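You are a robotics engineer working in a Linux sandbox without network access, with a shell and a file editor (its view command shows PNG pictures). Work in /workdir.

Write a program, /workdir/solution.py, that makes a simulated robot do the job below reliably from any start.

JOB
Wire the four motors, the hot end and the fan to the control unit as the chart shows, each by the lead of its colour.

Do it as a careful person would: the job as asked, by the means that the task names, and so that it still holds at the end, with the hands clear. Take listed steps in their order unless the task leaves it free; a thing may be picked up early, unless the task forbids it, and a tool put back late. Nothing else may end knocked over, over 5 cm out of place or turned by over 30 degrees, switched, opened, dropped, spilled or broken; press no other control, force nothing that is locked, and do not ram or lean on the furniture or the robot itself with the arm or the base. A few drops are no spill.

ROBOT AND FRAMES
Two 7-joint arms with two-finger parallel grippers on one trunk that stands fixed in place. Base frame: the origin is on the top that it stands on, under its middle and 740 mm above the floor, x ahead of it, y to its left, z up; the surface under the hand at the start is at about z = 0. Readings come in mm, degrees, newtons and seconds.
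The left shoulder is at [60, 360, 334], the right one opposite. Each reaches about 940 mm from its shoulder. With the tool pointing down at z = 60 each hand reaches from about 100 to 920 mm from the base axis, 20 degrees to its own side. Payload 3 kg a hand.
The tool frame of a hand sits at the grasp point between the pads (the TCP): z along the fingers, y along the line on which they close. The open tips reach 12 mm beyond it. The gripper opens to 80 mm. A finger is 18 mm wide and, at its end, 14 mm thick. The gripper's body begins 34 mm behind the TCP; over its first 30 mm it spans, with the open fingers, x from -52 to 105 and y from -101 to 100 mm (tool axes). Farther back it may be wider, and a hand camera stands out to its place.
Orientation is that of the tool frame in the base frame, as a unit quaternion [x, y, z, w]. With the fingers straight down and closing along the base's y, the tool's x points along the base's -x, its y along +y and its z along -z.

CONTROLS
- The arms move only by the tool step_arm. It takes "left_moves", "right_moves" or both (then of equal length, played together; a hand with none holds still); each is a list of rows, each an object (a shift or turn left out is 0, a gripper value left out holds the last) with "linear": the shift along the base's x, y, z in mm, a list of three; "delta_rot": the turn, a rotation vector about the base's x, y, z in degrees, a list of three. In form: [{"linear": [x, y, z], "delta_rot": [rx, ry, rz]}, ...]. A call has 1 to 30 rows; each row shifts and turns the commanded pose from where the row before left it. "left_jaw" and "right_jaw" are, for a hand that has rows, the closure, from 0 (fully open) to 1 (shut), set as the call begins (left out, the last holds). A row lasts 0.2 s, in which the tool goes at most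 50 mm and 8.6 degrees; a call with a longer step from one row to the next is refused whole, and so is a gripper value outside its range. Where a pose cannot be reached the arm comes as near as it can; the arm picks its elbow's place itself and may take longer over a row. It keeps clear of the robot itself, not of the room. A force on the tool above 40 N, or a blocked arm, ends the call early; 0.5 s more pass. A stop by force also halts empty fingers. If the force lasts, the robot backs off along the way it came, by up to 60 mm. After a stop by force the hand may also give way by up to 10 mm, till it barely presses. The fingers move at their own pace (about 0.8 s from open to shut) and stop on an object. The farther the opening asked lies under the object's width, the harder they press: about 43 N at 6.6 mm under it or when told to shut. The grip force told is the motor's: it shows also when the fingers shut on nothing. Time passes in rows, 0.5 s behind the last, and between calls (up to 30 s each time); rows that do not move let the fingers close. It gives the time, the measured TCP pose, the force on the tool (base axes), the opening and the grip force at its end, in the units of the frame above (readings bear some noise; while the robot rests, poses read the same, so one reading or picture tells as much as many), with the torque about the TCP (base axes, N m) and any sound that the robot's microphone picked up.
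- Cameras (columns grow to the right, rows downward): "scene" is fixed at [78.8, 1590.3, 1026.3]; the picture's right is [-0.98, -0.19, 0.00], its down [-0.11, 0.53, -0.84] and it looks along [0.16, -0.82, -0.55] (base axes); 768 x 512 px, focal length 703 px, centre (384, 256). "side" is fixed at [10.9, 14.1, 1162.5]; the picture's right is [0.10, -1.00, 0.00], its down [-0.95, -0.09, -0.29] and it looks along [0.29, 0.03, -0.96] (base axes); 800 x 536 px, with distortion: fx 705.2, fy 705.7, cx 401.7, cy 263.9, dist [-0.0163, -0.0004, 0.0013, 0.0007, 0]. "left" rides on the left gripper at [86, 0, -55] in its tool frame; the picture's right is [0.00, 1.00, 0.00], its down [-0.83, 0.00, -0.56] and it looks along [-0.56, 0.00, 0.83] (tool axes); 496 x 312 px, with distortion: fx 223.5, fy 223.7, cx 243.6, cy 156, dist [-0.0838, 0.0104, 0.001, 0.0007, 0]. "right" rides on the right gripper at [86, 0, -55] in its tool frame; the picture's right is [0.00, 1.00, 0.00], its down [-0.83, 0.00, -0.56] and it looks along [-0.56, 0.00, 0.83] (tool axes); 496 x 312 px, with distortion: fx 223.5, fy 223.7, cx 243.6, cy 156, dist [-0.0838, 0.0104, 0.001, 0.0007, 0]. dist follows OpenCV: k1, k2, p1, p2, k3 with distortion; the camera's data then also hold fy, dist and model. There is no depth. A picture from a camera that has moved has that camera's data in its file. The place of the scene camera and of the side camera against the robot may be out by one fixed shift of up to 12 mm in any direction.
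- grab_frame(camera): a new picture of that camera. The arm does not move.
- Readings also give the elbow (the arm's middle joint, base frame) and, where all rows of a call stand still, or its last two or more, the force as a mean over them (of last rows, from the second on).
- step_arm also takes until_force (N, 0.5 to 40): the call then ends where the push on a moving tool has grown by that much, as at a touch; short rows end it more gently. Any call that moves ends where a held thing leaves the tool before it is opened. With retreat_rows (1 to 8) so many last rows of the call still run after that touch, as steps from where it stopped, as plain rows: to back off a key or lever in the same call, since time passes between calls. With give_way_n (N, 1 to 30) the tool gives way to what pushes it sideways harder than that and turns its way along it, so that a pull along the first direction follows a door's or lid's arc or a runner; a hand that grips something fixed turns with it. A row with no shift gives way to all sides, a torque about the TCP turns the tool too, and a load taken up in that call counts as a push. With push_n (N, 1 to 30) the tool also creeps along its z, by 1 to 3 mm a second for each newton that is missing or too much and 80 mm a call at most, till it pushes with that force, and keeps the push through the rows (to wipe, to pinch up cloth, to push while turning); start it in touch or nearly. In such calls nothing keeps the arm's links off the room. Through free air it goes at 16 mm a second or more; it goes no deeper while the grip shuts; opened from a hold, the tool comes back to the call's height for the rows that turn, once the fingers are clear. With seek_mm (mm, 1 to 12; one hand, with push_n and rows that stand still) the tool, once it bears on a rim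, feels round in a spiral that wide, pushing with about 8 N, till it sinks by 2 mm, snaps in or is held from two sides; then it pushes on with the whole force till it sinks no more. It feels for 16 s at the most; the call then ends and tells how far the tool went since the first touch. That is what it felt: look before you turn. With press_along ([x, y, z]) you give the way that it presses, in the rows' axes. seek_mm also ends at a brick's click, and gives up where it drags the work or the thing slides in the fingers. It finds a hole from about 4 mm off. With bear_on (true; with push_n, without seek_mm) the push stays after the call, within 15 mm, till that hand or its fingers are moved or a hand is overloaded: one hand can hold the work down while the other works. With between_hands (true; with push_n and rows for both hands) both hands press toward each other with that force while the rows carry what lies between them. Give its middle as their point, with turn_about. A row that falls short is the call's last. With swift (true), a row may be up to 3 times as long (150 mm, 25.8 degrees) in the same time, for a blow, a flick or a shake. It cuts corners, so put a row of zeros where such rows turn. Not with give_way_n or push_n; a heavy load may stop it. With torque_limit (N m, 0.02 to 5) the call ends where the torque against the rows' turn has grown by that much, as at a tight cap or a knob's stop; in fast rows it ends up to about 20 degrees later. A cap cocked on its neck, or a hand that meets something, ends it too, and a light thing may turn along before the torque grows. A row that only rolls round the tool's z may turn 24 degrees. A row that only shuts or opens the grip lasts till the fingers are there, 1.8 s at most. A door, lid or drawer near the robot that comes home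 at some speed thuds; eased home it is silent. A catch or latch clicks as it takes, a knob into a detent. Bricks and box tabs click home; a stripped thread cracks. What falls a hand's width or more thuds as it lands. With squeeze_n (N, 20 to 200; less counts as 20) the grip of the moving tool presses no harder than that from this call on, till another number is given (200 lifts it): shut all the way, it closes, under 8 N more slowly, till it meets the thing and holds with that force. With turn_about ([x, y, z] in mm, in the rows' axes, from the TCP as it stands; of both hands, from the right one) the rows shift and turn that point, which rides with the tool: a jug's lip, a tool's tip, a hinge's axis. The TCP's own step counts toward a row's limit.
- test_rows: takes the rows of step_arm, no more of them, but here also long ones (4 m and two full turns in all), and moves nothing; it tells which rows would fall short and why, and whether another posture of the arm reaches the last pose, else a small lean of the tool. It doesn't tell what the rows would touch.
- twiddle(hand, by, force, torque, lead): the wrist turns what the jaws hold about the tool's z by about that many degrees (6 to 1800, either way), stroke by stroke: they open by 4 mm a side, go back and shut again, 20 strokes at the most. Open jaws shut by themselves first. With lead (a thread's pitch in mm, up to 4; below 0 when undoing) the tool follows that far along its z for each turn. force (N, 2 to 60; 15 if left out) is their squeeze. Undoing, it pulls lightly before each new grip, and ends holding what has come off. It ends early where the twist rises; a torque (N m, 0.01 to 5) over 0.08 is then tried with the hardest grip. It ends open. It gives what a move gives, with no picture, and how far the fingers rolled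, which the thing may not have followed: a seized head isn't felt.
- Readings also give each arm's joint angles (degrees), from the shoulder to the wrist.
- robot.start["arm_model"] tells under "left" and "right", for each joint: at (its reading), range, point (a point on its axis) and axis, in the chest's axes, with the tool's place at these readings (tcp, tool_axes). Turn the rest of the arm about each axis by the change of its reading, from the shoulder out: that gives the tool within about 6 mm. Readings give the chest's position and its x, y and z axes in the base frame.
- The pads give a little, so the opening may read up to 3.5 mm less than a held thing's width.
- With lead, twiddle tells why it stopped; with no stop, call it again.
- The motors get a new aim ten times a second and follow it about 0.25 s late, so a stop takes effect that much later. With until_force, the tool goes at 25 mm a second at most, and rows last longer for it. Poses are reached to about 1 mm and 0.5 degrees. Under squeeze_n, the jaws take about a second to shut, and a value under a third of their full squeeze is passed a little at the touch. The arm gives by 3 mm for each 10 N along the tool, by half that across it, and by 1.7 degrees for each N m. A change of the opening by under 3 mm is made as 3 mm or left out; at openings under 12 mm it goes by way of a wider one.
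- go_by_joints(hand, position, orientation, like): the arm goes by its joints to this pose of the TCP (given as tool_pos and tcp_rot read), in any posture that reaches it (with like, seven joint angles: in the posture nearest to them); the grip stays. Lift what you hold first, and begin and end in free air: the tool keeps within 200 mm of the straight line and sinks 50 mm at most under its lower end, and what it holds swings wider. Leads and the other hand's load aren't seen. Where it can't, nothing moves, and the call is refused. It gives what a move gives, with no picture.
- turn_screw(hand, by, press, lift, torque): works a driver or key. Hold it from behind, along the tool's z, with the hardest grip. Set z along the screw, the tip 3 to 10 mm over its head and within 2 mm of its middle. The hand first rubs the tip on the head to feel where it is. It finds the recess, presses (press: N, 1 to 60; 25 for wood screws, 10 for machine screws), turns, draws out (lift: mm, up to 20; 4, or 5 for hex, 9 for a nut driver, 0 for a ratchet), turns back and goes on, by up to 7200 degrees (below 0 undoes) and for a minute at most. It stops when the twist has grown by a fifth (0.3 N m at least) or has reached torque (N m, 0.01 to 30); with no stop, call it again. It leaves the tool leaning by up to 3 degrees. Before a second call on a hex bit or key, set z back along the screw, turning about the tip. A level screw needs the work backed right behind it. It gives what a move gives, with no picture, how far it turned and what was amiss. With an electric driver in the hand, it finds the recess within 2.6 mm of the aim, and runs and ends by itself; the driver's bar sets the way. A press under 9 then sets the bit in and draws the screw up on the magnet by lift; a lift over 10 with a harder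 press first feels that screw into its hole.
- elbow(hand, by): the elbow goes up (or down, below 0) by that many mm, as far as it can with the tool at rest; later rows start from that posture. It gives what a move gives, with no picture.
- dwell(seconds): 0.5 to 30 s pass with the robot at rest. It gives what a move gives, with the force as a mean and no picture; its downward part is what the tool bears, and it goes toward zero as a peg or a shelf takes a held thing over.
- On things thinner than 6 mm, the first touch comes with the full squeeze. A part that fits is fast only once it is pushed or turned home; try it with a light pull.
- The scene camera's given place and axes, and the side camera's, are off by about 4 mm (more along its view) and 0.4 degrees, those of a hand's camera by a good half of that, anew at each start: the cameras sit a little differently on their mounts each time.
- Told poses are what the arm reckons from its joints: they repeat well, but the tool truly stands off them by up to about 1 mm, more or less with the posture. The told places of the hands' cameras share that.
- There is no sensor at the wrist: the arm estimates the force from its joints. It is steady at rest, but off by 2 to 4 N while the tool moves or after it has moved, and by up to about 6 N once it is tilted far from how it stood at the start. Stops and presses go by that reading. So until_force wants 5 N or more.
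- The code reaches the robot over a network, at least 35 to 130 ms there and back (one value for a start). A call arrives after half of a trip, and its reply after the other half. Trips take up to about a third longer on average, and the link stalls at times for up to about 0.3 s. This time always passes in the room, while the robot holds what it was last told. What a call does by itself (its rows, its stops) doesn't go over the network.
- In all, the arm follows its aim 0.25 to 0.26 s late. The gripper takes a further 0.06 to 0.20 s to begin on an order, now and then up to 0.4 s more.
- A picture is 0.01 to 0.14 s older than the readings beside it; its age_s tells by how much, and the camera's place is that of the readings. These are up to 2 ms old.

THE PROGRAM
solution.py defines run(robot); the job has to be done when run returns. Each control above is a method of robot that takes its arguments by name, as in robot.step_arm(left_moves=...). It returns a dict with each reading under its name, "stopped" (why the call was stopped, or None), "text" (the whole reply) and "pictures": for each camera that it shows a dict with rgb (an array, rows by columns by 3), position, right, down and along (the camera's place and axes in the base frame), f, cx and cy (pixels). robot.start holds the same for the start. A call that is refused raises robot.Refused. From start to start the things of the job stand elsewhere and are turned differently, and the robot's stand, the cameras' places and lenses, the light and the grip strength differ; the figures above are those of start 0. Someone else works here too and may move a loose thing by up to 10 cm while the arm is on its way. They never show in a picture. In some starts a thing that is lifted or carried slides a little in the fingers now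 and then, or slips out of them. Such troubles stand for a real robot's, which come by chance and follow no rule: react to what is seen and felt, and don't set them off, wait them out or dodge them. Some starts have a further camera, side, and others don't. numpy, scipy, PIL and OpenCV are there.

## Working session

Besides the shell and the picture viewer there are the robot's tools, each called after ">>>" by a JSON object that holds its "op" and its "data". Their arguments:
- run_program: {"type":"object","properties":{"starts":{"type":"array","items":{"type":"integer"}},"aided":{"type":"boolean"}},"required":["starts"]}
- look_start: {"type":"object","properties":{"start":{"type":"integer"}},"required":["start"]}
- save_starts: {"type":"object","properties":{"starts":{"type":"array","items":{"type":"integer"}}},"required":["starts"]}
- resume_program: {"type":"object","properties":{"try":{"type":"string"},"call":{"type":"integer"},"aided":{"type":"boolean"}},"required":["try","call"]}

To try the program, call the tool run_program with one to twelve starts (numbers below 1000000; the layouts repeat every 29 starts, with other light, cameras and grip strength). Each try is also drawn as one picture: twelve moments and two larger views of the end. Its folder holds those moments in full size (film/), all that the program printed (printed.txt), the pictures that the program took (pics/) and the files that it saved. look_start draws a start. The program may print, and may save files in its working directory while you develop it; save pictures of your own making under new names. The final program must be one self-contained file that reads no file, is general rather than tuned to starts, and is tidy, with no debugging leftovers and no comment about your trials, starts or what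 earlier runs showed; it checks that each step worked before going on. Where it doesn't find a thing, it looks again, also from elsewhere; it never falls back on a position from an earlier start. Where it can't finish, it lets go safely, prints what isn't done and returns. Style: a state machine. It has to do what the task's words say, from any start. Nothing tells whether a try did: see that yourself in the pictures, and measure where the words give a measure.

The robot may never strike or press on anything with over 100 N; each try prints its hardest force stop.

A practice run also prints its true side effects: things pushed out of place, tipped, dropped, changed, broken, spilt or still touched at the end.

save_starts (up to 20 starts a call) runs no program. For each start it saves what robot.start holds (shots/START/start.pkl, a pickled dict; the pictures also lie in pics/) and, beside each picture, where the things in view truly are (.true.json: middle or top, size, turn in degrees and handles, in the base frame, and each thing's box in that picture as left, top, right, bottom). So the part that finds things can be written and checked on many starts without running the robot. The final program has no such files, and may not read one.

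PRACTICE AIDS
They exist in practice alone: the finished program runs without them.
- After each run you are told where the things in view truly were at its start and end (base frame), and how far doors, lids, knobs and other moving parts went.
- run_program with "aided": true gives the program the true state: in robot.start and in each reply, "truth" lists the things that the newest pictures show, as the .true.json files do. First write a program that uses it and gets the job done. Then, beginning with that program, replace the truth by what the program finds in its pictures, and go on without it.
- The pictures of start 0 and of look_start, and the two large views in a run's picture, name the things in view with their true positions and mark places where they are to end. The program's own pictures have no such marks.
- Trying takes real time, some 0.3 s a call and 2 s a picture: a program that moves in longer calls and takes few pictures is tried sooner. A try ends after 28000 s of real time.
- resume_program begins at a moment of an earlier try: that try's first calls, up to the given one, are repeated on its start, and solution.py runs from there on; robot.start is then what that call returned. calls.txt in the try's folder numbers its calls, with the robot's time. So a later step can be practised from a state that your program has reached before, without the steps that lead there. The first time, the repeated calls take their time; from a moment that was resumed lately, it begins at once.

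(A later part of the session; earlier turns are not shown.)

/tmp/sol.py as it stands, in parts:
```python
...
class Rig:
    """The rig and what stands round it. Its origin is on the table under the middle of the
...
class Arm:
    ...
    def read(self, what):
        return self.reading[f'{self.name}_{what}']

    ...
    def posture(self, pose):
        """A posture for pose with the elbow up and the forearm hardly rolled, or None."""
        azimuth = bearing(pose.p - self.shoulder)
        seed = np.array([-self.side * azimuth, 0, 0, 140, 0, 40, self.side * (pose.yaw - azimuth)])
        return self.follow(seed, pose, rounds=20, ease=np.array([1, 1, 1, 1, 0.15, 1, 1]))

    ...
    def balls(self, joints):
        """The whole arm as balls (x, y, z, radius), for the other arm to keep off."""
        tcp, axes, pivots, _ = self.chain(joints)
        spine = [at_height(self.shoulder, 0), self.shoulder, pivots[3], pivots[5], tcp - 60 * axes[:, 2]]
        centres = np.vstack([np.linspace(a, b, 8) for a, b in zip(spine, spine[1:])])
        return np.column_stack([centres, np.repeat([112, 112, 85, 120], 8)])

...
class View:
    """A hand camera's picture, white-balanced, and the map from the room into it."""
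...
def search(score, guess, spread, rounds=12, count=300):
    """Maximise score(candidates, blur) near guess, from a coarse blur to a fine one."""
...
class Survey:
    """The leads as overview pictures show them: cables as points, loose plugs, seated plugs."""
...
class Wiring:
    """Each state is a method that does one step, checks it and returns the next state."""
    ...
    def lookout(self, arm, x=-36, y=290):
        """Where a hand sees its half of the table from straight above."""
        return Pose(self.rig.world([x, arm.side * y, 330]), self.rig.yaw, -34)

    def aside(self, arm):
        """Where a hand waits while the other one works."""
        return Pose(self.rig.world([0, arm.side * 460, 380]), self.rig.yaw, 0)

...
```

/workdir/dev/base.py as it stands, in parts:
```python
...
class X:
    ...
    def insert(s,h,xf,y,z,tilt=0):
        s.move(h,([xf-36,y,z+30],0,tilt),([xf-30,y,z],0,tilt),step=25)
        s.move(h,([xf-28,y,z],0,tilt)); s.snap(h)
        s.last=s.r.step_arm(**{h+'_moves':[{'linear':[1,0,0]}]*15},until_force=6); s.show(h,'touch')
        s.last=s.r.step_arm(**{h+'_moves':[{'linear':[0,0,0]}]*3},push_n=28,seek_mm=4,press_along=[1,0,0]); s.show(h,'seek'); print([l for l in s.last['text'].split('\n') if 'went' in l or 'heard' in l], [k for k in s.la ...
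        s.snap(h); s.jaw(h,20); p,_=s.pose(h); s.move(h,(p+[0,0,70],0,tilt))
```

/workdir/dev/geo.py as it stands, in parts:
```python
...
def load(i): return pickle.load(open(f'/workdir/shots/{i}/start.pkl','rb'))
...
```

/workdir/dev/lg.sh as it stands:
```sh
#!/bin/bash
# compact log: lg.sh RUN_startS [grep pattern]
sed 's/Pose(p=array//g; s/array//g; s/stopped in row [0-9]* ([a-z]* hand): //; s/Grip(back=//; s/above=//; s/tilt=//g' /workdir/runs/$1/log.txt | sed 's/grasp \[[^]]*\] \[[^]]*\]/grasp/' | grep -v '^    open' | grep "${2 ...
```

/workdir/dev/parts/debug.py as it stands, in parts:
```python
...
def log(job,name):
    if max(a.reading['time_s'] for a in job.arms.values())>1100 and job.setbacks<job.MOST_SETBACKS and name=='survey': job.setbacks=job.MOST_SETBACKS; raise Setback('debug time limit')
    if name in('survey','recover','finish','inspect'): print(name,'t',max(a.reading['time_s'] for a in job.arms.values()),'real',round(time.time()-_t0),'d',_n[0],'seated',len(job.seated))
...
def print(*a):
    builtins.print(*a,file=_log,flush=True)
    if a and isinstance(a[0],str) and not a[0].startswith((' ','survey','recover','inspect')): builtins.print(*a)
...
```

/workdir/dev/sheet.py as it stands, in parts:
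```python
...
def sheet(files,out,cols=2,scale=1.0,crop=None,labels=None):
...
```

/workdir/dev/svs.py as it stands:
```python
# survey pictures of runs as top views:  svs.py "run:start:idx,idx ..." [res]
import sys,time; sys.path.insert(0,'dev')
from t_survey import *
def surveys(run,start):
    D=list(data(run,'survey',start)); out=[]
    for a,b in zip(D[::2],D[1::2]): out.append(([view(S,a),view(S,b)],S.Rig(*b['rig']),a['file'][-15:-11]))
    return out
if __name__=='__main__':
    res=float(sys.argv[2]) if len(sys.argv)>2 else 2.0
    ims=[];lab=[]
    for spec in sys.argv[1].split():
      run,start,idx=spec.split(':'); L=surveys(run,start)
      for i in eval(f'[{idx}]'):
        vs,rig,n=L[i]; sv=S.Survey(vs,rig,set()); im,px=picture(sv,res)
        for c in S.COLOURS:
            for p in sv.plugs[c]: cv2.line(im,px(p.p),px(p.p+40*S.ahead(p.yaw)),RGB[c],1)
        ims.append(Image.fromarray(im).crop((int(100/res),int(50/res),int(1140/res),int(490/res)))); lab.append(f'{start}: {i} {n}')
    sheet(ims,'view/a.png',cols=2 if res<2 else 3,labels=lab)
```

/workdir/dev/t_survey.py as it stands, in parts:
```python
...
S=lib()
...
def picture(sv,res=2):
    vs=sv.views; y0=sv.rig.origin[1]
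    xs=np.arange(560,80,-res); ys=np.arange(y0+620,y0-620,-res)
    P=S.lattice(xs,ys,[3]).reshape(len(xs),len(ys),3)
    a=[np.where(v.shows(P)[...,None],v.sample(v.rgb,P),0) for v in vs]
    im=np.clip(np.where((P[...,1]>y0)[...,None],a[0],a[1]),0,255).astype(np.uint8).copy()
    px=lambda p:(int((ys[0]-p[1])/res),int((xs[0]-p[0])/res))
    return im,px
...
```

View /workdir/view/a.png

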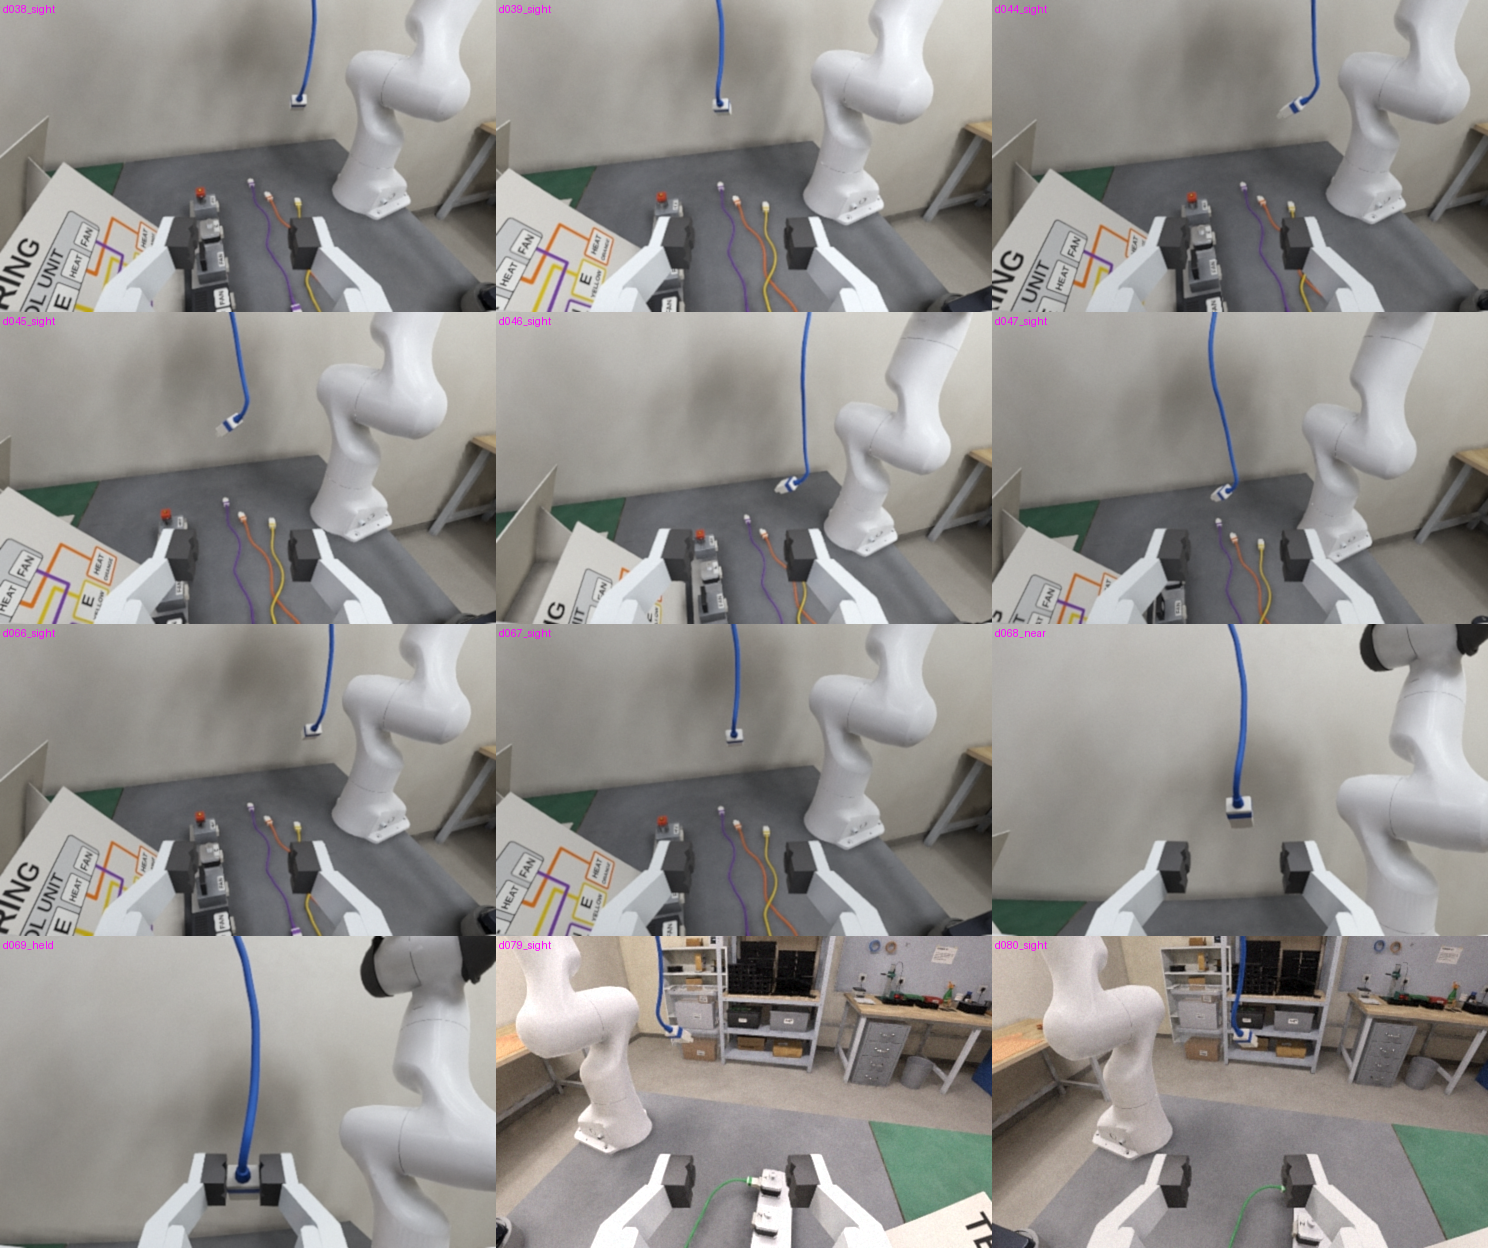

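```bash
cd /workdir; cat > dev/t_over.py <<'E'
# lean of the hanging plug after a hand-over, by the kind of hold before
import sys,glob,re
for run in sys.argv[1].split(','):
  for f in sorted(glob.glob(f'runs/{run}_start*/log.txt')):
    txt=open(f).read()
    for blk in txt.split('  plan ')[1:]:
        head=blk.split('\n')[0]; w=head.split()
        parts=blk.split('    hang ')
        if len(parts)<3: continue
        wd=re.search(r' w ([\d.]+)',parts[1]).group(1)
        out=[]
        for p in parts[1:]:
            s=re.findall(r'sight \[[^]]*\] \[([^]]*)\] ([\d.]+)',p)
            b=max(s,key=lambda x:float(x[1])) if s else None
            out.append(f"[{' '.join(b[0].split()[1:])}] m{b[1]} n{p.count('turned')}" if b else '-')
        print(f.split('/')[1],w[0][0],w[1],w[2],'w',wd,'z/yaw',w[-2:],' -> '.join(out))
E
python dev/t_over.py 071,072
```

```text
071_start339 r purple pinch w 15.2 z/yaw ['700', '-90'] [9. 4.] m0.68 n0 -> [15. 3.] m0.63 n2 -> [-26. -9.] m0.51 n0
071_start511 r orange pinch w 15.1 z/yaw ['700', '-90'] [-9. 2.] m0.72 n0 -> [-19. -4.] m0.7 n0
071_start572 r orange pinch w 2.5 z/yaw ['665', '-90'] [1. 5.] m0.72 n1 -> [4. 6.] m0.67 n0
071_start634 l red pinch w 2.6 z/yaw ['650', '90'] [-6. -5.] m0.65 n1 -> [2. 8.] m0.72 n3
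072_start121 r purple pinch w 2.7 z/yaw ['665', '-90'] [12. -39.] m0.63 n8 -> [-47. -20.] m0.59 n6
072_start23 l blue pinch w 15.1 z/yaw ['700', '-90'] [12. -0.] m0.66 n0 -> [-32. -42.] m0.6 n8
072_start23 r blue pinch w 10.3 z/yaw ['700', '90'] [-9. 4.] m0.55 n0 -> [-37. 11.] m0.64 n2
072_start23 r yellow pinch w 2.5 z/yaw ['665', '-90'] [1. 1.] m0.69 n1 -> [0. 5.] m0.68 n4
072_start5 r purple pinch w 2.7 z/yaw ['665', '-90'] [11. 2.] m0.53 n2 -> [-61. -2.] m0.62 n8
072_start5 r purple pick w 10.4 z/yaw ['700', '-90'] [-27. -15.] m0.62 n1 -> [7. -26.] m0.63 n1
072_start634 l red pinch w 3.1 z/yaw ['650', '90'] [5. 0.] m0.64 n1 -> [-2. -7.] m0.64 n0
072_start695 r orange pinch w 15.0 z/yaw ['700', '-90'] [1. -7.] m0.74 n0 -> [-2. -1.] m0.6 n0 -> [-1. 3.] m0.62 n0
072_start695 r purple pinch w 15.0 z/yaw ['700', '-90'] [0. -1.] m0.66 n0 -> [-9. 0.] m0.56 n0
072_start9 r purple pinch w 3.1 z/yaw ['650', '-90'] [2. 2.] m0.6 n1 -> [3. 7.] m0.59 n0
072_start9 r orange pinch w 15.1 z/yaw ['700', '90'] [0. 0.] m0.67 n0 -> [-10. -1.] m0.58 n0
```

```bash
cd /workdir; dev/lg.sh 072_start5 . 150 | grep -v "options\|seated\|carried\|near\|held\|unit\|rig " | head -130
```

```text
  plan left green pick 20 (([406., 350.]), 90) 2, 10.3, 0, opening=26) 700 90
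  plug [409.5 350.1   5.6] [94.  0. -1.] 0.65
    grasp [410.3 347.7  16.3] 94.1 0.4 F [-1.0, -1.2, -0.2] w 15.2  
    hang [  8. -26.   7.  88.   3. 118. 106.] [369.2 250.2 699.5] 90.2 0.1 F [1.1, 0.4, -1.2] w 15.2  
  sight [-2.9 -3.5 -9.3] [-12.   0.  -0.] 0.62
    caught [367.3 165.7 364.8] -89.7 -92.7 F [1.8, -1.1, 3.3] w 15.2  
    push [-0.4 -0.  -1. ] [451.1 249.4  47. ] -0.3 -0.1 F [-16.1, -1.7, 3.2] w 15.2  snap
    push [-0.1  0.5 -1.1] [450.  -12.3  44.3] 0.0 -0.3 F [-16.3, -3.7, 1.8] w 15.2  snap
  plan left blue pick 63 (([334.,  35.]), -90) 2, 11.5, 0, opening=26) 700 90
  plug [335.8  37.5   5.2] [-94.  -1.   0.] 0.69
    grasp [335.9  39.6  17.3] -93.5 -0.6 F [-0.7, 0.3, -0.7] w 15.0  
    hang [ -9. -27.  17.  87.   8. 119. 100.] [371.4 249.6 699.6] 89.9 0.3 F [0.7, 0.0, -1.7] w 14.8  
  sight [-2.4 -3.6 -9.7] [-18.  -0.   0.] 0.66
    caught [367.2 165.6 364.6] -93.3 -93.1 F [2.3, -1.6, 3.9] w 15.2  
    push [-1.1  0.5 -0.4] [449.7 169.9  48. ] -0.6 -0.3 F [-19.4, 0.6, 5.2] w 14.8  snap
    push [-0.1  0.6 -1.1] [450.  -44.3  44.2] 0.2 -0.0 F [-17.5, -1.7, 2.6] w 15.2  snap
  plan left red pick 75 (([ 187., -103.]), -100) 2, 10.3, 0, opening=26) 700 90
  plug [ 188.2 -100.1    4.9] [-99.   0.  -0.] 0.71
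    grasp [188.4 -98.6  14.9] -98.4 0.5 F [0.3, 0.0, 1.0] w 15.2  
    hang [ 20. -25.  -0.  87.  -0. 118. 110.] [370.5 250.  700.5] 90.3 0.1 F [1.2, -0.3, 0.1] w 15.4  
  sight [-1.7 -6.7 -6.1] [-0.  5. -0.] 0.67
    caught [368.3 162.1 369.2] -95.1 -89.5 F [1.9, -0.4, 3.1] w 15.4  
    push [-1.   0.  -0.3] [450.7  89.3  46.4] -0.3 -0.3 F [-19.6, 1.4, 5.2] w 15.2  snap
    push [-7.2 -0.2 -0.6] [443.2  19.2  46.9] 0.2 2.5 F [-0.6, -0.4, -0.3] w 15.4 the force on the t 
    seek [-1.7  0.   0.2] [5.3, -0.1, 0.9] [448.7  19.4  47.7] 0.1 0.9 F [-1.2, -1.1, 0.3] w 15.2 it sank and bears a snap
  plan right yellow pick 267 (([ 377., -566.]), -70) 2, 10.3, 0, opening=26) 700 -90
  plug [ 374.9 -563.8    5.2] [-74.  -0.   0.] 0.72
    grasp [ 374.7 -562.2   15. ] -74.0 -0.4 F [-0.3, -0.9, -0.2] w 15.2  
    hang [-25. -29.  24.  86.  13. 120.  94.] [ 370.3 -249.5  701. ] -90.1 0.0 F [-0.3, -2.1, -0.2] w 15.2  
  sight [ 1.3 14.1 -4.3] [18.  1. -0.] 0.71
    caught [ 370.  -156.7  370.4] 101.3 -85.5 F [-2.5, -0.5, 0.1] w 14.8  
    push [-1.1  0.3 -0.8] [ 451.4 -290.5   45.8] -0.1 -0.7 F [-20.2, 0.4, 3.1] w 15.2  snap
    push [-2.4 -0.1 -0.1] [447.9 -76.9  48.7] 0.0 6.0 F [-21.8, 3.5, 3.6] w 14.8  snap
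  plan left orange pick 212 (([253., -30.]), 100) 2, 10.3, 0, opening=26) 700 90
  plug [255.5 -30.7   5. ] [98.  0. -0.] 0.65
    grasp [255.9 -32.6  15.3] -262.3 0.5 F [0.9, -1.5, -1.4] w 15.2  
    hang [ 14. -26.   3.  87.   2. 118. 107.] [368.7 250.1 701.4] 89.7 -0.3 F [0.2, -1.1, -1.4] w 15.2  
  sight [  1.5 -10.2  -9.6] [-14.   1.   6.] 0.66
    caught [373.2 160.7 368.9] -77.3 -77.7 F [1.3, -3.4, 3.3] w 15.2  
    push [-1.5  0.  -0.5] [ 444.2 -370.7   46.2] 0.0 11.6 F [-16.7, 1.5, 3.4] w 15.2  snap
    push [-1.1 -0.1 -0.9] [ 450.5 -108.8   46.4] -0.1 0.3 F [-17.0, 3.2, 1.6] w 15.2  snap
  plan right purple pinch 249 (([ 464., -452.]), 90) 0, 10.5, 0, opening=26) 700 90
    pinched [3.  2.5 0. ] [ 467.  -449.7   15.8] 90.2 0.4 F [0.1, -1.4, 0.4] w 15.2  
Setback: the purple lead is caught, or has slipped
  plan right purple pinch 142 (([ 439., -447.]), 31) 0, 10.5, 0, opening=16) 665 -90
    pinched [-1.1  1.9  0. ] [ 438.9 -446.3   15.8] 30.7 0.2 F [0.6, -1.1, 5.5] w 3.4  
    hang [-25. -35.  24.  96.  15. 115.  91.] [ 370.2 -249.4  664.2] -90.2 0.2 F [0.5, -1.5, -0.1] w 2.7  
  sight [-19.9  -9.8  -3.1] [-53. -41.  -2.] 0.49
  sight [-19.9 -10.5  -4. ] [-48. -41.  -0.] 0.41
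  sight [-15.6  -5.5  -7. ] [86. 11.  2.] 0.53
    turned -86 [ 432.8 -229.9  671.4] 3.7 -0.1 F [-0.3, -1.3, 0.4] w 2.7  
  sight [ 3.8 -6.8  4. ] [ 45. -40.   2.] 0.48
    turned -45 [ 430.5 -230.   667.5] -41.0 0.1 F [1.1, -0.3, -1.0] w 2.7  
  sight [ 1.6 -1.3  0. ] [  5. -44.   5.] 0.45
    caught [ 373.9 -197.8  366.5] 82.3 -132.7 F [-4.1, -0.3, -3.3] w 15.2  
    hang [ 13. -25.   4.  87.   2. 118. 107.] [370.6 250.9 700.7] 89.9 -0.1 F [0.1, 0.1, 0.0] w 15.2  
  sight [ 1.2 23.7 17.8] [ 73.  -4. -54.] 0.38
  sight [ 1.2 20.7 20.1] [ 79. -13. -45.] 0.43
  sight [ -73.3 -126.2 -221.4] [-26.   1.  -2.] 0.05
    turned 60 [430.7 229.9 700.1] -30.0 -0.1 F [0.0, 0.2, -2.0] w 15.2  
  sight [ 15.2 -10.   18.7] [ 31. -61.  -6.] 0.39
  sight [ 11.4 -19.   21.8] [ 61. -63.  -1.] 0.34
  sight [-142.5  -88.1 -210.6] [ 71. -52.   2.] 0.04
    turned 60 [431.4 229.9 699.8] 29.7 0.1 F [1.1, 0.5, -3.2] w 15.2  
  sight [16.7 12.5 18.4] [130. -56.  22.] 0.58
    turned -130 [370.  230.  681.3] -99.1 0.1 F [0.9, -1.2, -0.3] w 15.2  
  sight [ 0.3  3.  -2. ] [-68. -68.   2.] 0.34
  sight [ -7.  -13.2  -1.2] [ 80. -15. -52.] 0.38
  sight [  6.6  -8.3 -81.6] [-12. -63.  -0.] 0.08
    turned 60 [406.7 230.1 681. ] -39.0 0.1 F [0.0, 0.3, -1.2] w 15.2  
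  sight [ 11.2 -17.8   2.6] [ 93. -36. -28.] 0.36
  sight [14.7 -9.8  9.8] [49.  4.  5.] 0.33
  sight [-154.3  -85.2 -185.6] [-31.   0.  -0.] 0.07
    turned 60 [417.4 230.  680.8] 20.7 0.2 F [-0.4, 0.3, -1.4] w 15.2  
  sight [-1.2 -1.2 -0.9] [116. -59.  13.] 0.56
    turned -116 [370.3 230.5 682.1] -95.2 0.2 F [-0.6, -1.1, -1.0] w 15.2  
  sight [-8.1  0.   1.1] [-11. -63.   0.] 0.36
    caught [369.8 267.6 365.8] -85.6 -125.0 F [1.9, -0.6, 3.2] w 10.4  
    turned 15 [384.2 230.2 685.5] -80.2 0.2 F [1.0, 1.8, -2.2] w 15.2  
  sight [ 11.2 -21.3  10. ] [106. -29.  -8.] 0.35
    turned -106 [370.  230.5 675.3] -184.8 0.1 F [0.1, 0.4, -1.1] w 15.2  
  sight [22.4  3.5 -6.4] [-117.  -61.   -2.] 0.62
Setback: the hanging purple plug could not be caught
  plan right purple pick 111 (([307.,   7.]), -120) 9, 11.5, 9, opening=26) 700 -90
  plug [307.3  11.4  11.2] [-138.   10.    3.] 0.27
Setback: the purple plug does not show clearly
  plan right purple pick 341 (([306.,   7.]), -130) 9, 11.5, 9, opening=26) 700 -90
  plug [308.8  12.6   9.5] [-137.   -2.   -1.] 0.29
    grasp [315.4  18.5  20.9] 222.9 6.6 F [0.4, -1.7, 1.2] w 10.4  
    hang [ -4. -26.  13.  88.   7. 118. 101.] [ 370.8 -250.3  699. ] -89.7 -0.2 F [0.3, -0.7, 0.3] w 10.4  
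  sight [-33.8 -21.    2.7] [ 73. -27. -15.] 0.62
    turned -73 [ 370.1 -230.1  696.9] 184.7 0.0 F [0.5, -1.3, -0.9] w 10.4  
  sight [-3.  -5.3 -1. ] [-11. -33. -10.] 0.48
    caught [ 415.8 -187.5  368.1] 69.7 -123.4 F [-5.5, -1.5, -2.0] w 15.4  
    hang [ 16. -25.   2.  87.   1. 118. 108.] [369.4 249.3 700.3] 90.2 -0.1 F [0.4, -1.4, -1.9] w 15.2  
  sight [-3.6 34.3 -3.5] [ 24.   7. -26.] 0.63
    caught [372.1 204.  377.4] -62.1 -71.3 F [1.4, -2.7, 2.1] w 10.3  
    turned 15 [377.6 230.4 702.5] -74.9 -0.1 F [-1.4, 0.9, -1.1] w 15.4  
  sight [-3.9  1.7 -1.8] [-24. -26.   5.] 0.55
   why 1 ('ik', ([353., 217., 353.]), -105, -105, 647, ([ 47.,   9.,  11., 133., 159.,  69.,  11.]))
    caught [365.3 256.  372.2] -97.2 -105.2 F [2.4, -0.9, 3.3] w 15.4  
    push [-0.5 -0.1 -0.4] [ 445.3 -210.7   46.3] 0.3 12.5 F [-16.5, -0.4, 0.7] w 15.2  snap
    push [-1.4 -0.1  0.2] [ 447.3 -141.    44.8] 0.1 -0.3 F [-14.7, 4.5, 4.1] w 15.2  snap
All six leads are wired.
```

```bash
cd /workdir; for s in 5 121 23; do dev/lg.sh 072_start$s "options\|Setback" 230; echo; done; python dev/svs.py "072:5:0,3,4,5,6,7 072:121:0,3,4,5,6 072:23:0,2,3,4" 2.0
```

```text
  options [(20, 'green', 'l', 'pick'), (198, 'blue', 'l', 'pick'), (214, 'orange', 'l', 'pick'), (266, 'yellow', 'r', 'pick'), (349, 'purple', 'r', 'pinch'), (495, 'red', 'l', 'pick')]
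  options [(63, 'blue', 'l', 'pick'), (214, 'orange', 'l', 'pick'), (266, 'yellow', 'r', 'pick'), (335, 'red', 'l', 'pick'), (349, 'purple', 'r', 'pinch')]
  options [(75, 'red', 'l', 'pick'), (213, 'orange', 'l', 'pick'), (266, 'yellow', 'r', 'pick'), (349, 'purple', 'r', 'pinch')]
  options [(267, 'yellow', 'r', 'pick'), (341, 'orange', 'l', 'pinch'), (349, 'purple', 'r', 'pinch')]
  options [(212, 'orange', 'l', 'pick'), (409, 'purple', 'r', 'pinch')]
  options [(249, 'purple', 'r', 'pinch')]
Setback: the purple lead is caught, or has slipped
  options [(142, 'purple', 'r', 'pinch')]
Setback: the hanging purple plug could not be caught
  options [(111, 'purple', 'r', 'pick')]
Setback: the purple plug does not show clearly
  options [(341, 'purple', 'r', 'pick')]

  options [(20, 'green', 'l', 'pick'), (199, 'blue', 'l', 'pick'), (214, 'orange', 'l', 'pick'), (266, 'yellow', 'r', 'pick'), (349, 'purple', 'r', 'pinch'), (495, 'red', 'l', 'pick')]
  options [(64, 'blue', 'l', 'pick'), (214, 'orange', 'l', 'pick'), (266, 'yellow', 'r', 'pick'), (335, 'red', 'l', 'pick'), (349, 'purple', 'r', 'pinch')]
  options [(75, 'red', 'l', 'pick'), (214, 'orange', 'l', 'pick'), (266, 'yellow', 'r', 'pick'), (349, 'purple', 'r', 'pinch')]
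  options [(214, 'orange', 'l', 'pick'), (266, 'yellow', 'r', 'pick'), (349, 'purple', 'r', 'pinch')]
  options [(189, 'purple', 'r', 'pinch'), (206, 'yellow', 'r', 'pick')]
Setback: the purple lead is caught, or has slipped
  options [(106, 'yellow', 'r', 'pick'), (142, 'purple', 'r', 'pinch')]
  options [(142, 'purple', 'r', 'pinch')]

  options [(206, 'red', 'r', 'pick'), (232, 'green', 'l', 'pick'), (273, 'orange', 'l', 'pick'), (351, 'blue', 'l', 'pinch'), (357, 'purple', 'r', 'pick'), (474, 'yellow', 'r', 'pick')]
  options [(232, 'green', 'l', 'pick'), (251, 'blue', 'l', 'pinch'), (273, 'orange', 'l', 'pick'), (357, 'purple', 'r', 'pick'), (441, 'yellow', 'r', 'pinch')]
  options [(251, 'blue', 'l', 'pinch'), (273, 'orange', 'l', 'pick'), (357, 'purple', 'r', 'pick'), (441, 'yellow', 'r', 'pinch')]
Setback: the hanging blue plug could not be caught
  options [(193, 'blue', 'r', 'pinch'), (298, 'orange', 'l', 'pick'), (357, 'purple', 'r', 'pick'), (502, 'yellow', 'r', 'pinch')]
  options [(273, 'orange', 'l', 'pick'), (357, 'purple', 'r', 'pick'), (441, 'yellow', 'r', 'pinch')]
  options [(261, 'purple', 'r', 'pick'), (333, 'yellow', 'r', 'pinch')]
Setback: the hand does not fit at the purple lead
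  options [(282, 'purple', 'r', 'pick'), (433, 'yellow', 'r', 'pinch')]
  options [(294, 'yellow', 'r', 'pinch')]
```

View /workdir/view/a.png

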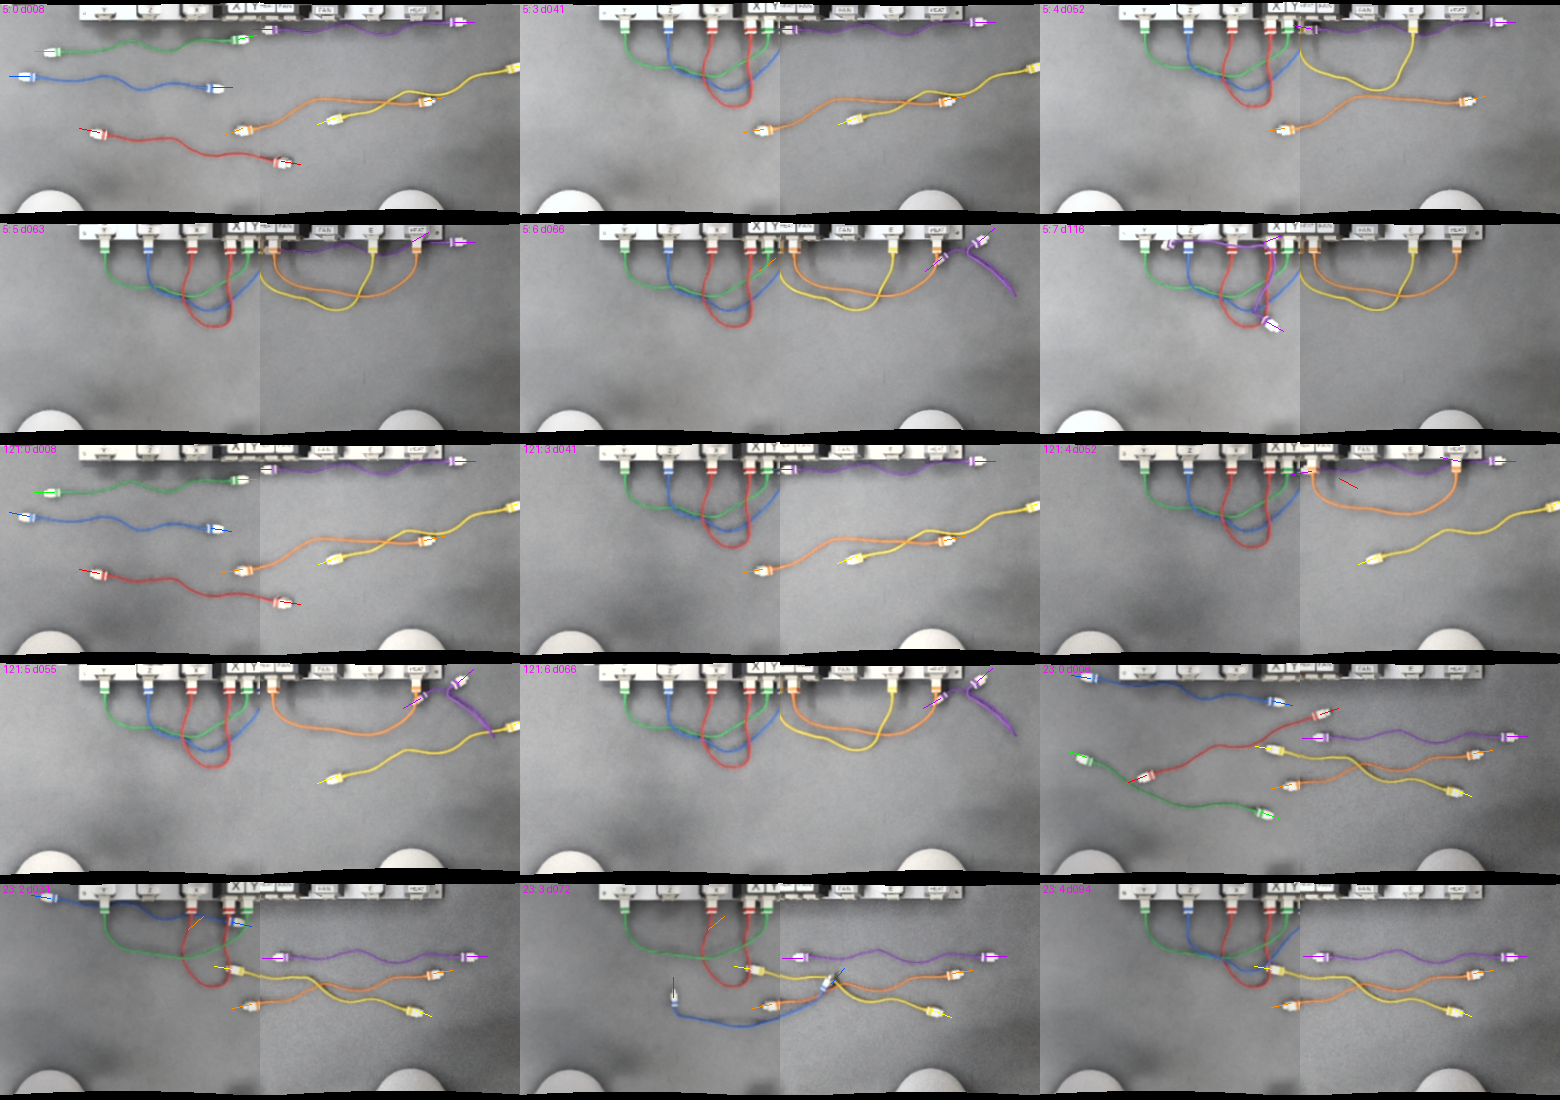

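```bash
cd /workdir; cat dev/t_survey.py | head -40; echo ----; cat dev/t_plan2.py | head -50; echo ----; cat dev/t_opt.py | head -40; for r in $(ls runs | sed 's/_start.*//' | uniq); do echo -n "$r:$(ls -d runs/${r}_start* | wc -l) "; done
```

```text
import sys,time; sys.path.insert(0,'dev')
from data import *; import cv2, collections
S=lib()
RGB={'red':(255,0,0),'green':(0,255,0),'blue':(0,90,255),'yellow':(255,255,0),'orange':(255,140,0),'purple':(190,0,255)}
def picture(sv,res=2):
    vs=sv.views; y0=sv.rig.origin[1]
    xs=np.arange(560,80,-res); ys=np.arange(y0+620,y0-620,-res)
    P=S.lattice(xs,ys,[3]).reshape(len(xs),len(ys),3)
    a=[np.where(v.shows(P)[...,None],v.sample(v.rgb,P),0) for v in vs]
    im=np.clip(np.where((P[...,1]>y0)[...,None],a[0],a[1]),0,255).astype(np.uint8).copy()
    px=lambda p:(int((ys[0]-p[1])/res),int((xs[0]-p[0])/res))
    return im,px
def load():
    import os
    if os.path.exists('/tmp/sv.pkl'): return pickle.load(open('/tmp/sv.pkl','rb'))
    mounts(S); V=collections.defaultdict(list); R=collections.defaultdict(list)
    for d in data('011','survey'): V[d['start']].append(view(S,d))
    for d in data('011','rig'): R[d['start']].append(view(S,d))
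    out={}
    for s in V:
        rig=max((S.spot_unit(v) for v in [view(S,d) for d in data('011','first',s)]),key=lambda f:f[0])[1]
        out[s]=(V[s],S.fit_rig(R[s],rig)[1])
    pickle.dump(out,open('/tmp/sv.pkl','wb')); return out
if __name__=='__main__':
    ims=[];L=[]
    for s,(vs,rig) in load().items():
        t=time.time(); sv=S.Survey(vs,rig,set()); print(s,rig.origin,round(time.time()-t,1),sv.breaks,[len(p) for p in sv.plugs.values()],[sv.shows_seated(c,e) for c in S.COLOURS for e in S.ENDS].count(True))
        im,px=picture(sv,1.6)
        for c in S.COLOURS:
            for p in sv.plugs[c]: cv2.line(im,px(p.p),px(p.p+40*S.ahead(p.yaw)),RGB[c],1)
        ims.append(Image.fromarray(im)); L.append(str(s))
    sheet(ims,'view/a.png',cols=2,labels=L)
----
import sys,time; sys.path.insert(0,'dev')
from t_plan import *
for s,(vs,rig) in load().items():
    job=setup(s,rig); sv=S.Survey(vs,rig,set()); pl=S.Planner(sv,job.arms,set(),[],[]); t=time.time(); print('==',s,round(rig.origin[1]),end=''); pl.next_task(); print('     ',round(time.time()-t,1))
----
# replay the planner on logged surveys: t_opt.py RUN_startS [indices]
import sys,re; sys.path.insert(0,'dev')
from t_survey import *
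import glob
st=pickle.load(open('shots/0/start.pkl','rb'))
def replay(run,idx=None):
    L=open(f'runs/{run}/log.txt').read().split('\n'); seated={c:set() for c in S.COLOURS}; k=-1; last=None; n=0
    for l in L:
        m=re.match(r'  plan (\w+) (\w+) (\w+)',l)
        if m: last=m.groups()
        m=re.match(r'survey t \S+ real \d+ d (\d+) seated (\d+)',l)
        if not m: continue
        k+=1; d=int(m.group(1))
        if int(m.group(2))>n: seated[last[1]].add(last[2])
        if int(m.group(2))<n: seated[last[1]].clear()
        n=int(m.group(2))
        if (idx and k not in idx) or (not idx and n%2) or n==12: continue
        A=[pickle.load(open(f'runs/{run}/d{j:03d}_survey.pkl','rb')) for j in (d,d+1)]
        vs=[S.View(a['pic'],Rotation.from_quat(a['state'][a['hand']+'_tcp_rot']).as_matrix()@a['mount']) for a in A]
        rig=S.Rig(*A[1]['rig']); sv=S.Survey(vs,rig,{(c,e) for c in seated for e in seated[c]})
        class R: start=pickle.load(open(f'shots/{int(run.split("start")[1])%29}/start.pkl','rb'))
        arms={nm:S.Arm(R,nm) for nm in S.SIDES}; job=S.Wiring.__new__(S.Wiring); job.rig=rig; job.arms=arms
        for a,x in zip(arms.values(),A): a.rig=rig; a.reading=x['state']
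        for a in arms.values(): o=job.other(a); a.neighbour=o.balls(o.posture(job.aside(o)))
        rec={c:S.Record() for c in S.COLOURS}
        for c in rec: rec[c].seated=set(seated[c])
        yield k,S.Planner(sv,arms,rec)
if __name__=='__main__':
    for k,P in replay(sys.argv[1],eval(f'[{sys.argv[2]}]') if len(sys.argv)>2 else None): print(k,end=' '); P.next_task()
002:1 004:1 005:1 006:1 007:1 008:1 009:1 010:1 011:12 012:1 013:1 014:1 015:1 016:1 017:1 018:1 019:2 020:3 021:1 022:1 023:4 024:4 025:1 026:1 027:1 028:1 029:1 030:1 031:1 032:1 033:1 034:1 035:1 036:1 037:1 038:1 039:1 040:1 041:10 042:1 043:1 044:1 045:1 046:1 047:1 048:1 049:1 050:1 051:1 052:1 053:1 054:1 055:1 056:1 057:1 058:1 059:1 060:1 061:1 062:1 063:1 064:1 065:1 066:1 067:1 068:12 069:1 070:2 071:4 072:8 
```

```bash
cd /workdir; python - <<'E'
import glob,re,pickle
have={}
for f in sorted(glob.glob('runs/*_start*/d008_survey.pkl')):
    s=int(re.search(r'start(\d+)',f).group(1)); d=pickle.load(open(f,'rb'))
    if 'mount' in d and d.get('rig'): have[s%29]=f
print(len(have),sorted(set(range(29))-set(have)))
E
cat dev/build.sh dev/mkexp.py dev/mkresume.py dev/parts/exp_common.py; ls shots
```

```text
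29 []
#!/bin/bash
cd /workdir
if [ "$1" = final ]; then cat dev/parts/[0-9]*.py | grep -v '#DBG$' | sed -E "s/\.look\('[a-z]+'\)/.look()/; s/def look\(self, tag=''\)/def look(self)/" > solution.py
else cat dev/parts/[0-9]*.py dev/parts/debug.py $1 > solution.py; fi
python -m py_compile solution.py && wc -l solution.py
# mkexp.py RUN START bodyfile -> dev/exp_resume.py ; body runs with job, L, R, robot, snap
import sys,textwrap; sys.path.insert(0,'dev')
from data import *
run,s=sys.argv[1],int(sys.argv[2]); D=list(data(run,'survey',s))[:2]
st=pickle.load(open(f'shots/{s%29}/start.pkl','rb'))
cal={d['hand']:([float(x) for x in d['rig']],d['mount'].tolist()) for d in D}
open('dev/exp_resume.py','w').write(f'''
def run(robot):
    robot.start.setdefault('arm_model',{st['arm_model']!r})
    job=Wiring(robot); ALL={{(c,e) for c in COLOURS for e in ENDS}}; L,R=job.arms.values()
    for n,(r,m) in {cal!r}.items(): job.arms[n].rig=job.rig=Rig(*r); job.arms[n].mount=np.array(m)

    def snap(arm,tag,colour=None):
        r=robot.grab_frame(camera=arm.name); dump(arm,r,tag); show(arm,tag)
        t=r.get('truth'); t=t['things'] if isinstance(t,dict) else t
        print('      ',[(x['centre'],x.get('yaw'),x.get('foot_top_z')) for x in t or [] if x['name']==f'{{colour}} plug'])
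'''+textwrap.indent(open(sys.argv[3]).read(),'    '))
# mkresume.py RUN START "seated expr" [extra code] -> dev/exp_resume.py
import sys; sys.path.insert(0,'dev')
from data import *
run,s=sys.argv[1],int(sys.argv[2]); D=list(data(run,'survey',s))[:2]
st=pickle.load(open(f'shots/{s%29}/start.pkl','rb'))
cal={d['hand']:([float(x) for x in d['rig']],d['mount'].tolist()) for d in D}
open('dev/exp_resume.py','w').write(f'''
def run(robot):
    print('has model','arm_model' in robot.start)
    robot.start.setdefault('arm_model',{st['arm_model']!r})
    job=Wiring(robot); ALL={{(c,e) for c in COLOURS for e in ENDS}}
    for n,(r,m) in {cal!r}.items(): job.arms[n].rig=job.rig=Rig(*r); job.arms[n].mount=np.array(m)

    for c,e in {sys.argv[3]}: job.records[c].seated.add(e)
    {sys.argv[4] if len(sys.argv)>4 else ''}
    job.find_rig=job.survey; job.run()
''')

import pickle, time
_n=[0]
def snap(arm, tag, cam=None, extra=None):
    cam=cam or arm.name
    r=arm.robot.grab_frame(camera=cam)
    d={'pic':r['pictures'][cam],'truth':r.get('truth'),'hand':arm.name,'tag':tag,'extra':extra,
       'state':{k:v for k,v in arm.reading.items() if k not in('pictures','truth','arm_model')}}
    pickle.dump(d,open(f'd{_n[0]:03d}_{tag}.pkl','wb')); _n[0]+=1
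    return d
def things(d):
    t=d['truth']; return t['things'] if isinstance(t,dict) else t
def show(arm,tag):
    l=arm.reading; p=arm.pose
    print(tag,l['time_s'],arm.name,p.p,round(p.yaw,1),round(p.tilt,1),'F',arm.read('ft_force'),'w',arm.read('width'),arm.joints,(l['stopped'] or '')[:60],l.get('heard',''))
0
1
10
11
12
13
14
15
16
17
18
19
2
20
21
22
23
24
25
26
27
28
3
4
5
6
7
8
9
```

```bash
cd /workdir; cat > dev/first.py <<'E'
# first survey of every layout, with arms ready for planning
import sys,re,glob; sys.path.insert(0,'dev')
from t_survey import *
def files():
    have={}
    for f in sorted(glob.glob('runs/*_start*/d008_survey.pkl')):
        s=int(re.search(r'start(\d+)',f).group(1)); d=pickle.load(open(f,'rb'))
        if 'mount' in d and d.get('rig'): have[s%29]=f
    return dict(sorted(have.items()))
def setup(f,seated=()):
    s=int(re.search(r'start(\d+)',f).group(1))%29; n=int(f[-14:-11])
    A=[pickle.load(open(g,'rb')) for g in (f,f[:-14]+f'{n+1:03d}_survey.pkl')]
    vs=[S.View(a['pic'],Rotation.from_quat(a['state'][a['hand']+'_tcp_rot']).as_matrix()@a['mount']) for a in A]
    class R: start=pickle.load(open(f'shots/{s}/start.pkl','rb'))
    job=S.Wiring(R); job.rig=rig=S.Rig(*A[1]['rig'])
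    for c in seated: job.records[c].seated|=set(S.ENDS)
    for a in job.arms.values():
        a.rig=rig; p=job.lookout(a); st=dict(A[1]['state']); 
        st.update({k:v for k,v in A[0]['state'].items() if k.startswith('left')}); a.reading=st
    for a in job.arms.values(): a.partner.neighbour=a.balls(a.posture(job.aside(a)))
    return job,S.Survey(vs,rig,job.seated)
if __name__=='__main__':
    ims=[];L=[]
    for s,f in files().items():
        job,sv=setup(f); im,px=picture(sv,2.6)
        ims.append(Image.fromarray(im).crop((20,20,450,175))); L.append(f'{s} y0={job.rig.origin[1]:.0f}')
    sheet(ims,'view/a.png',cols=4,labels=L)
E
python dev/first.py
```

```text
(no output)
```

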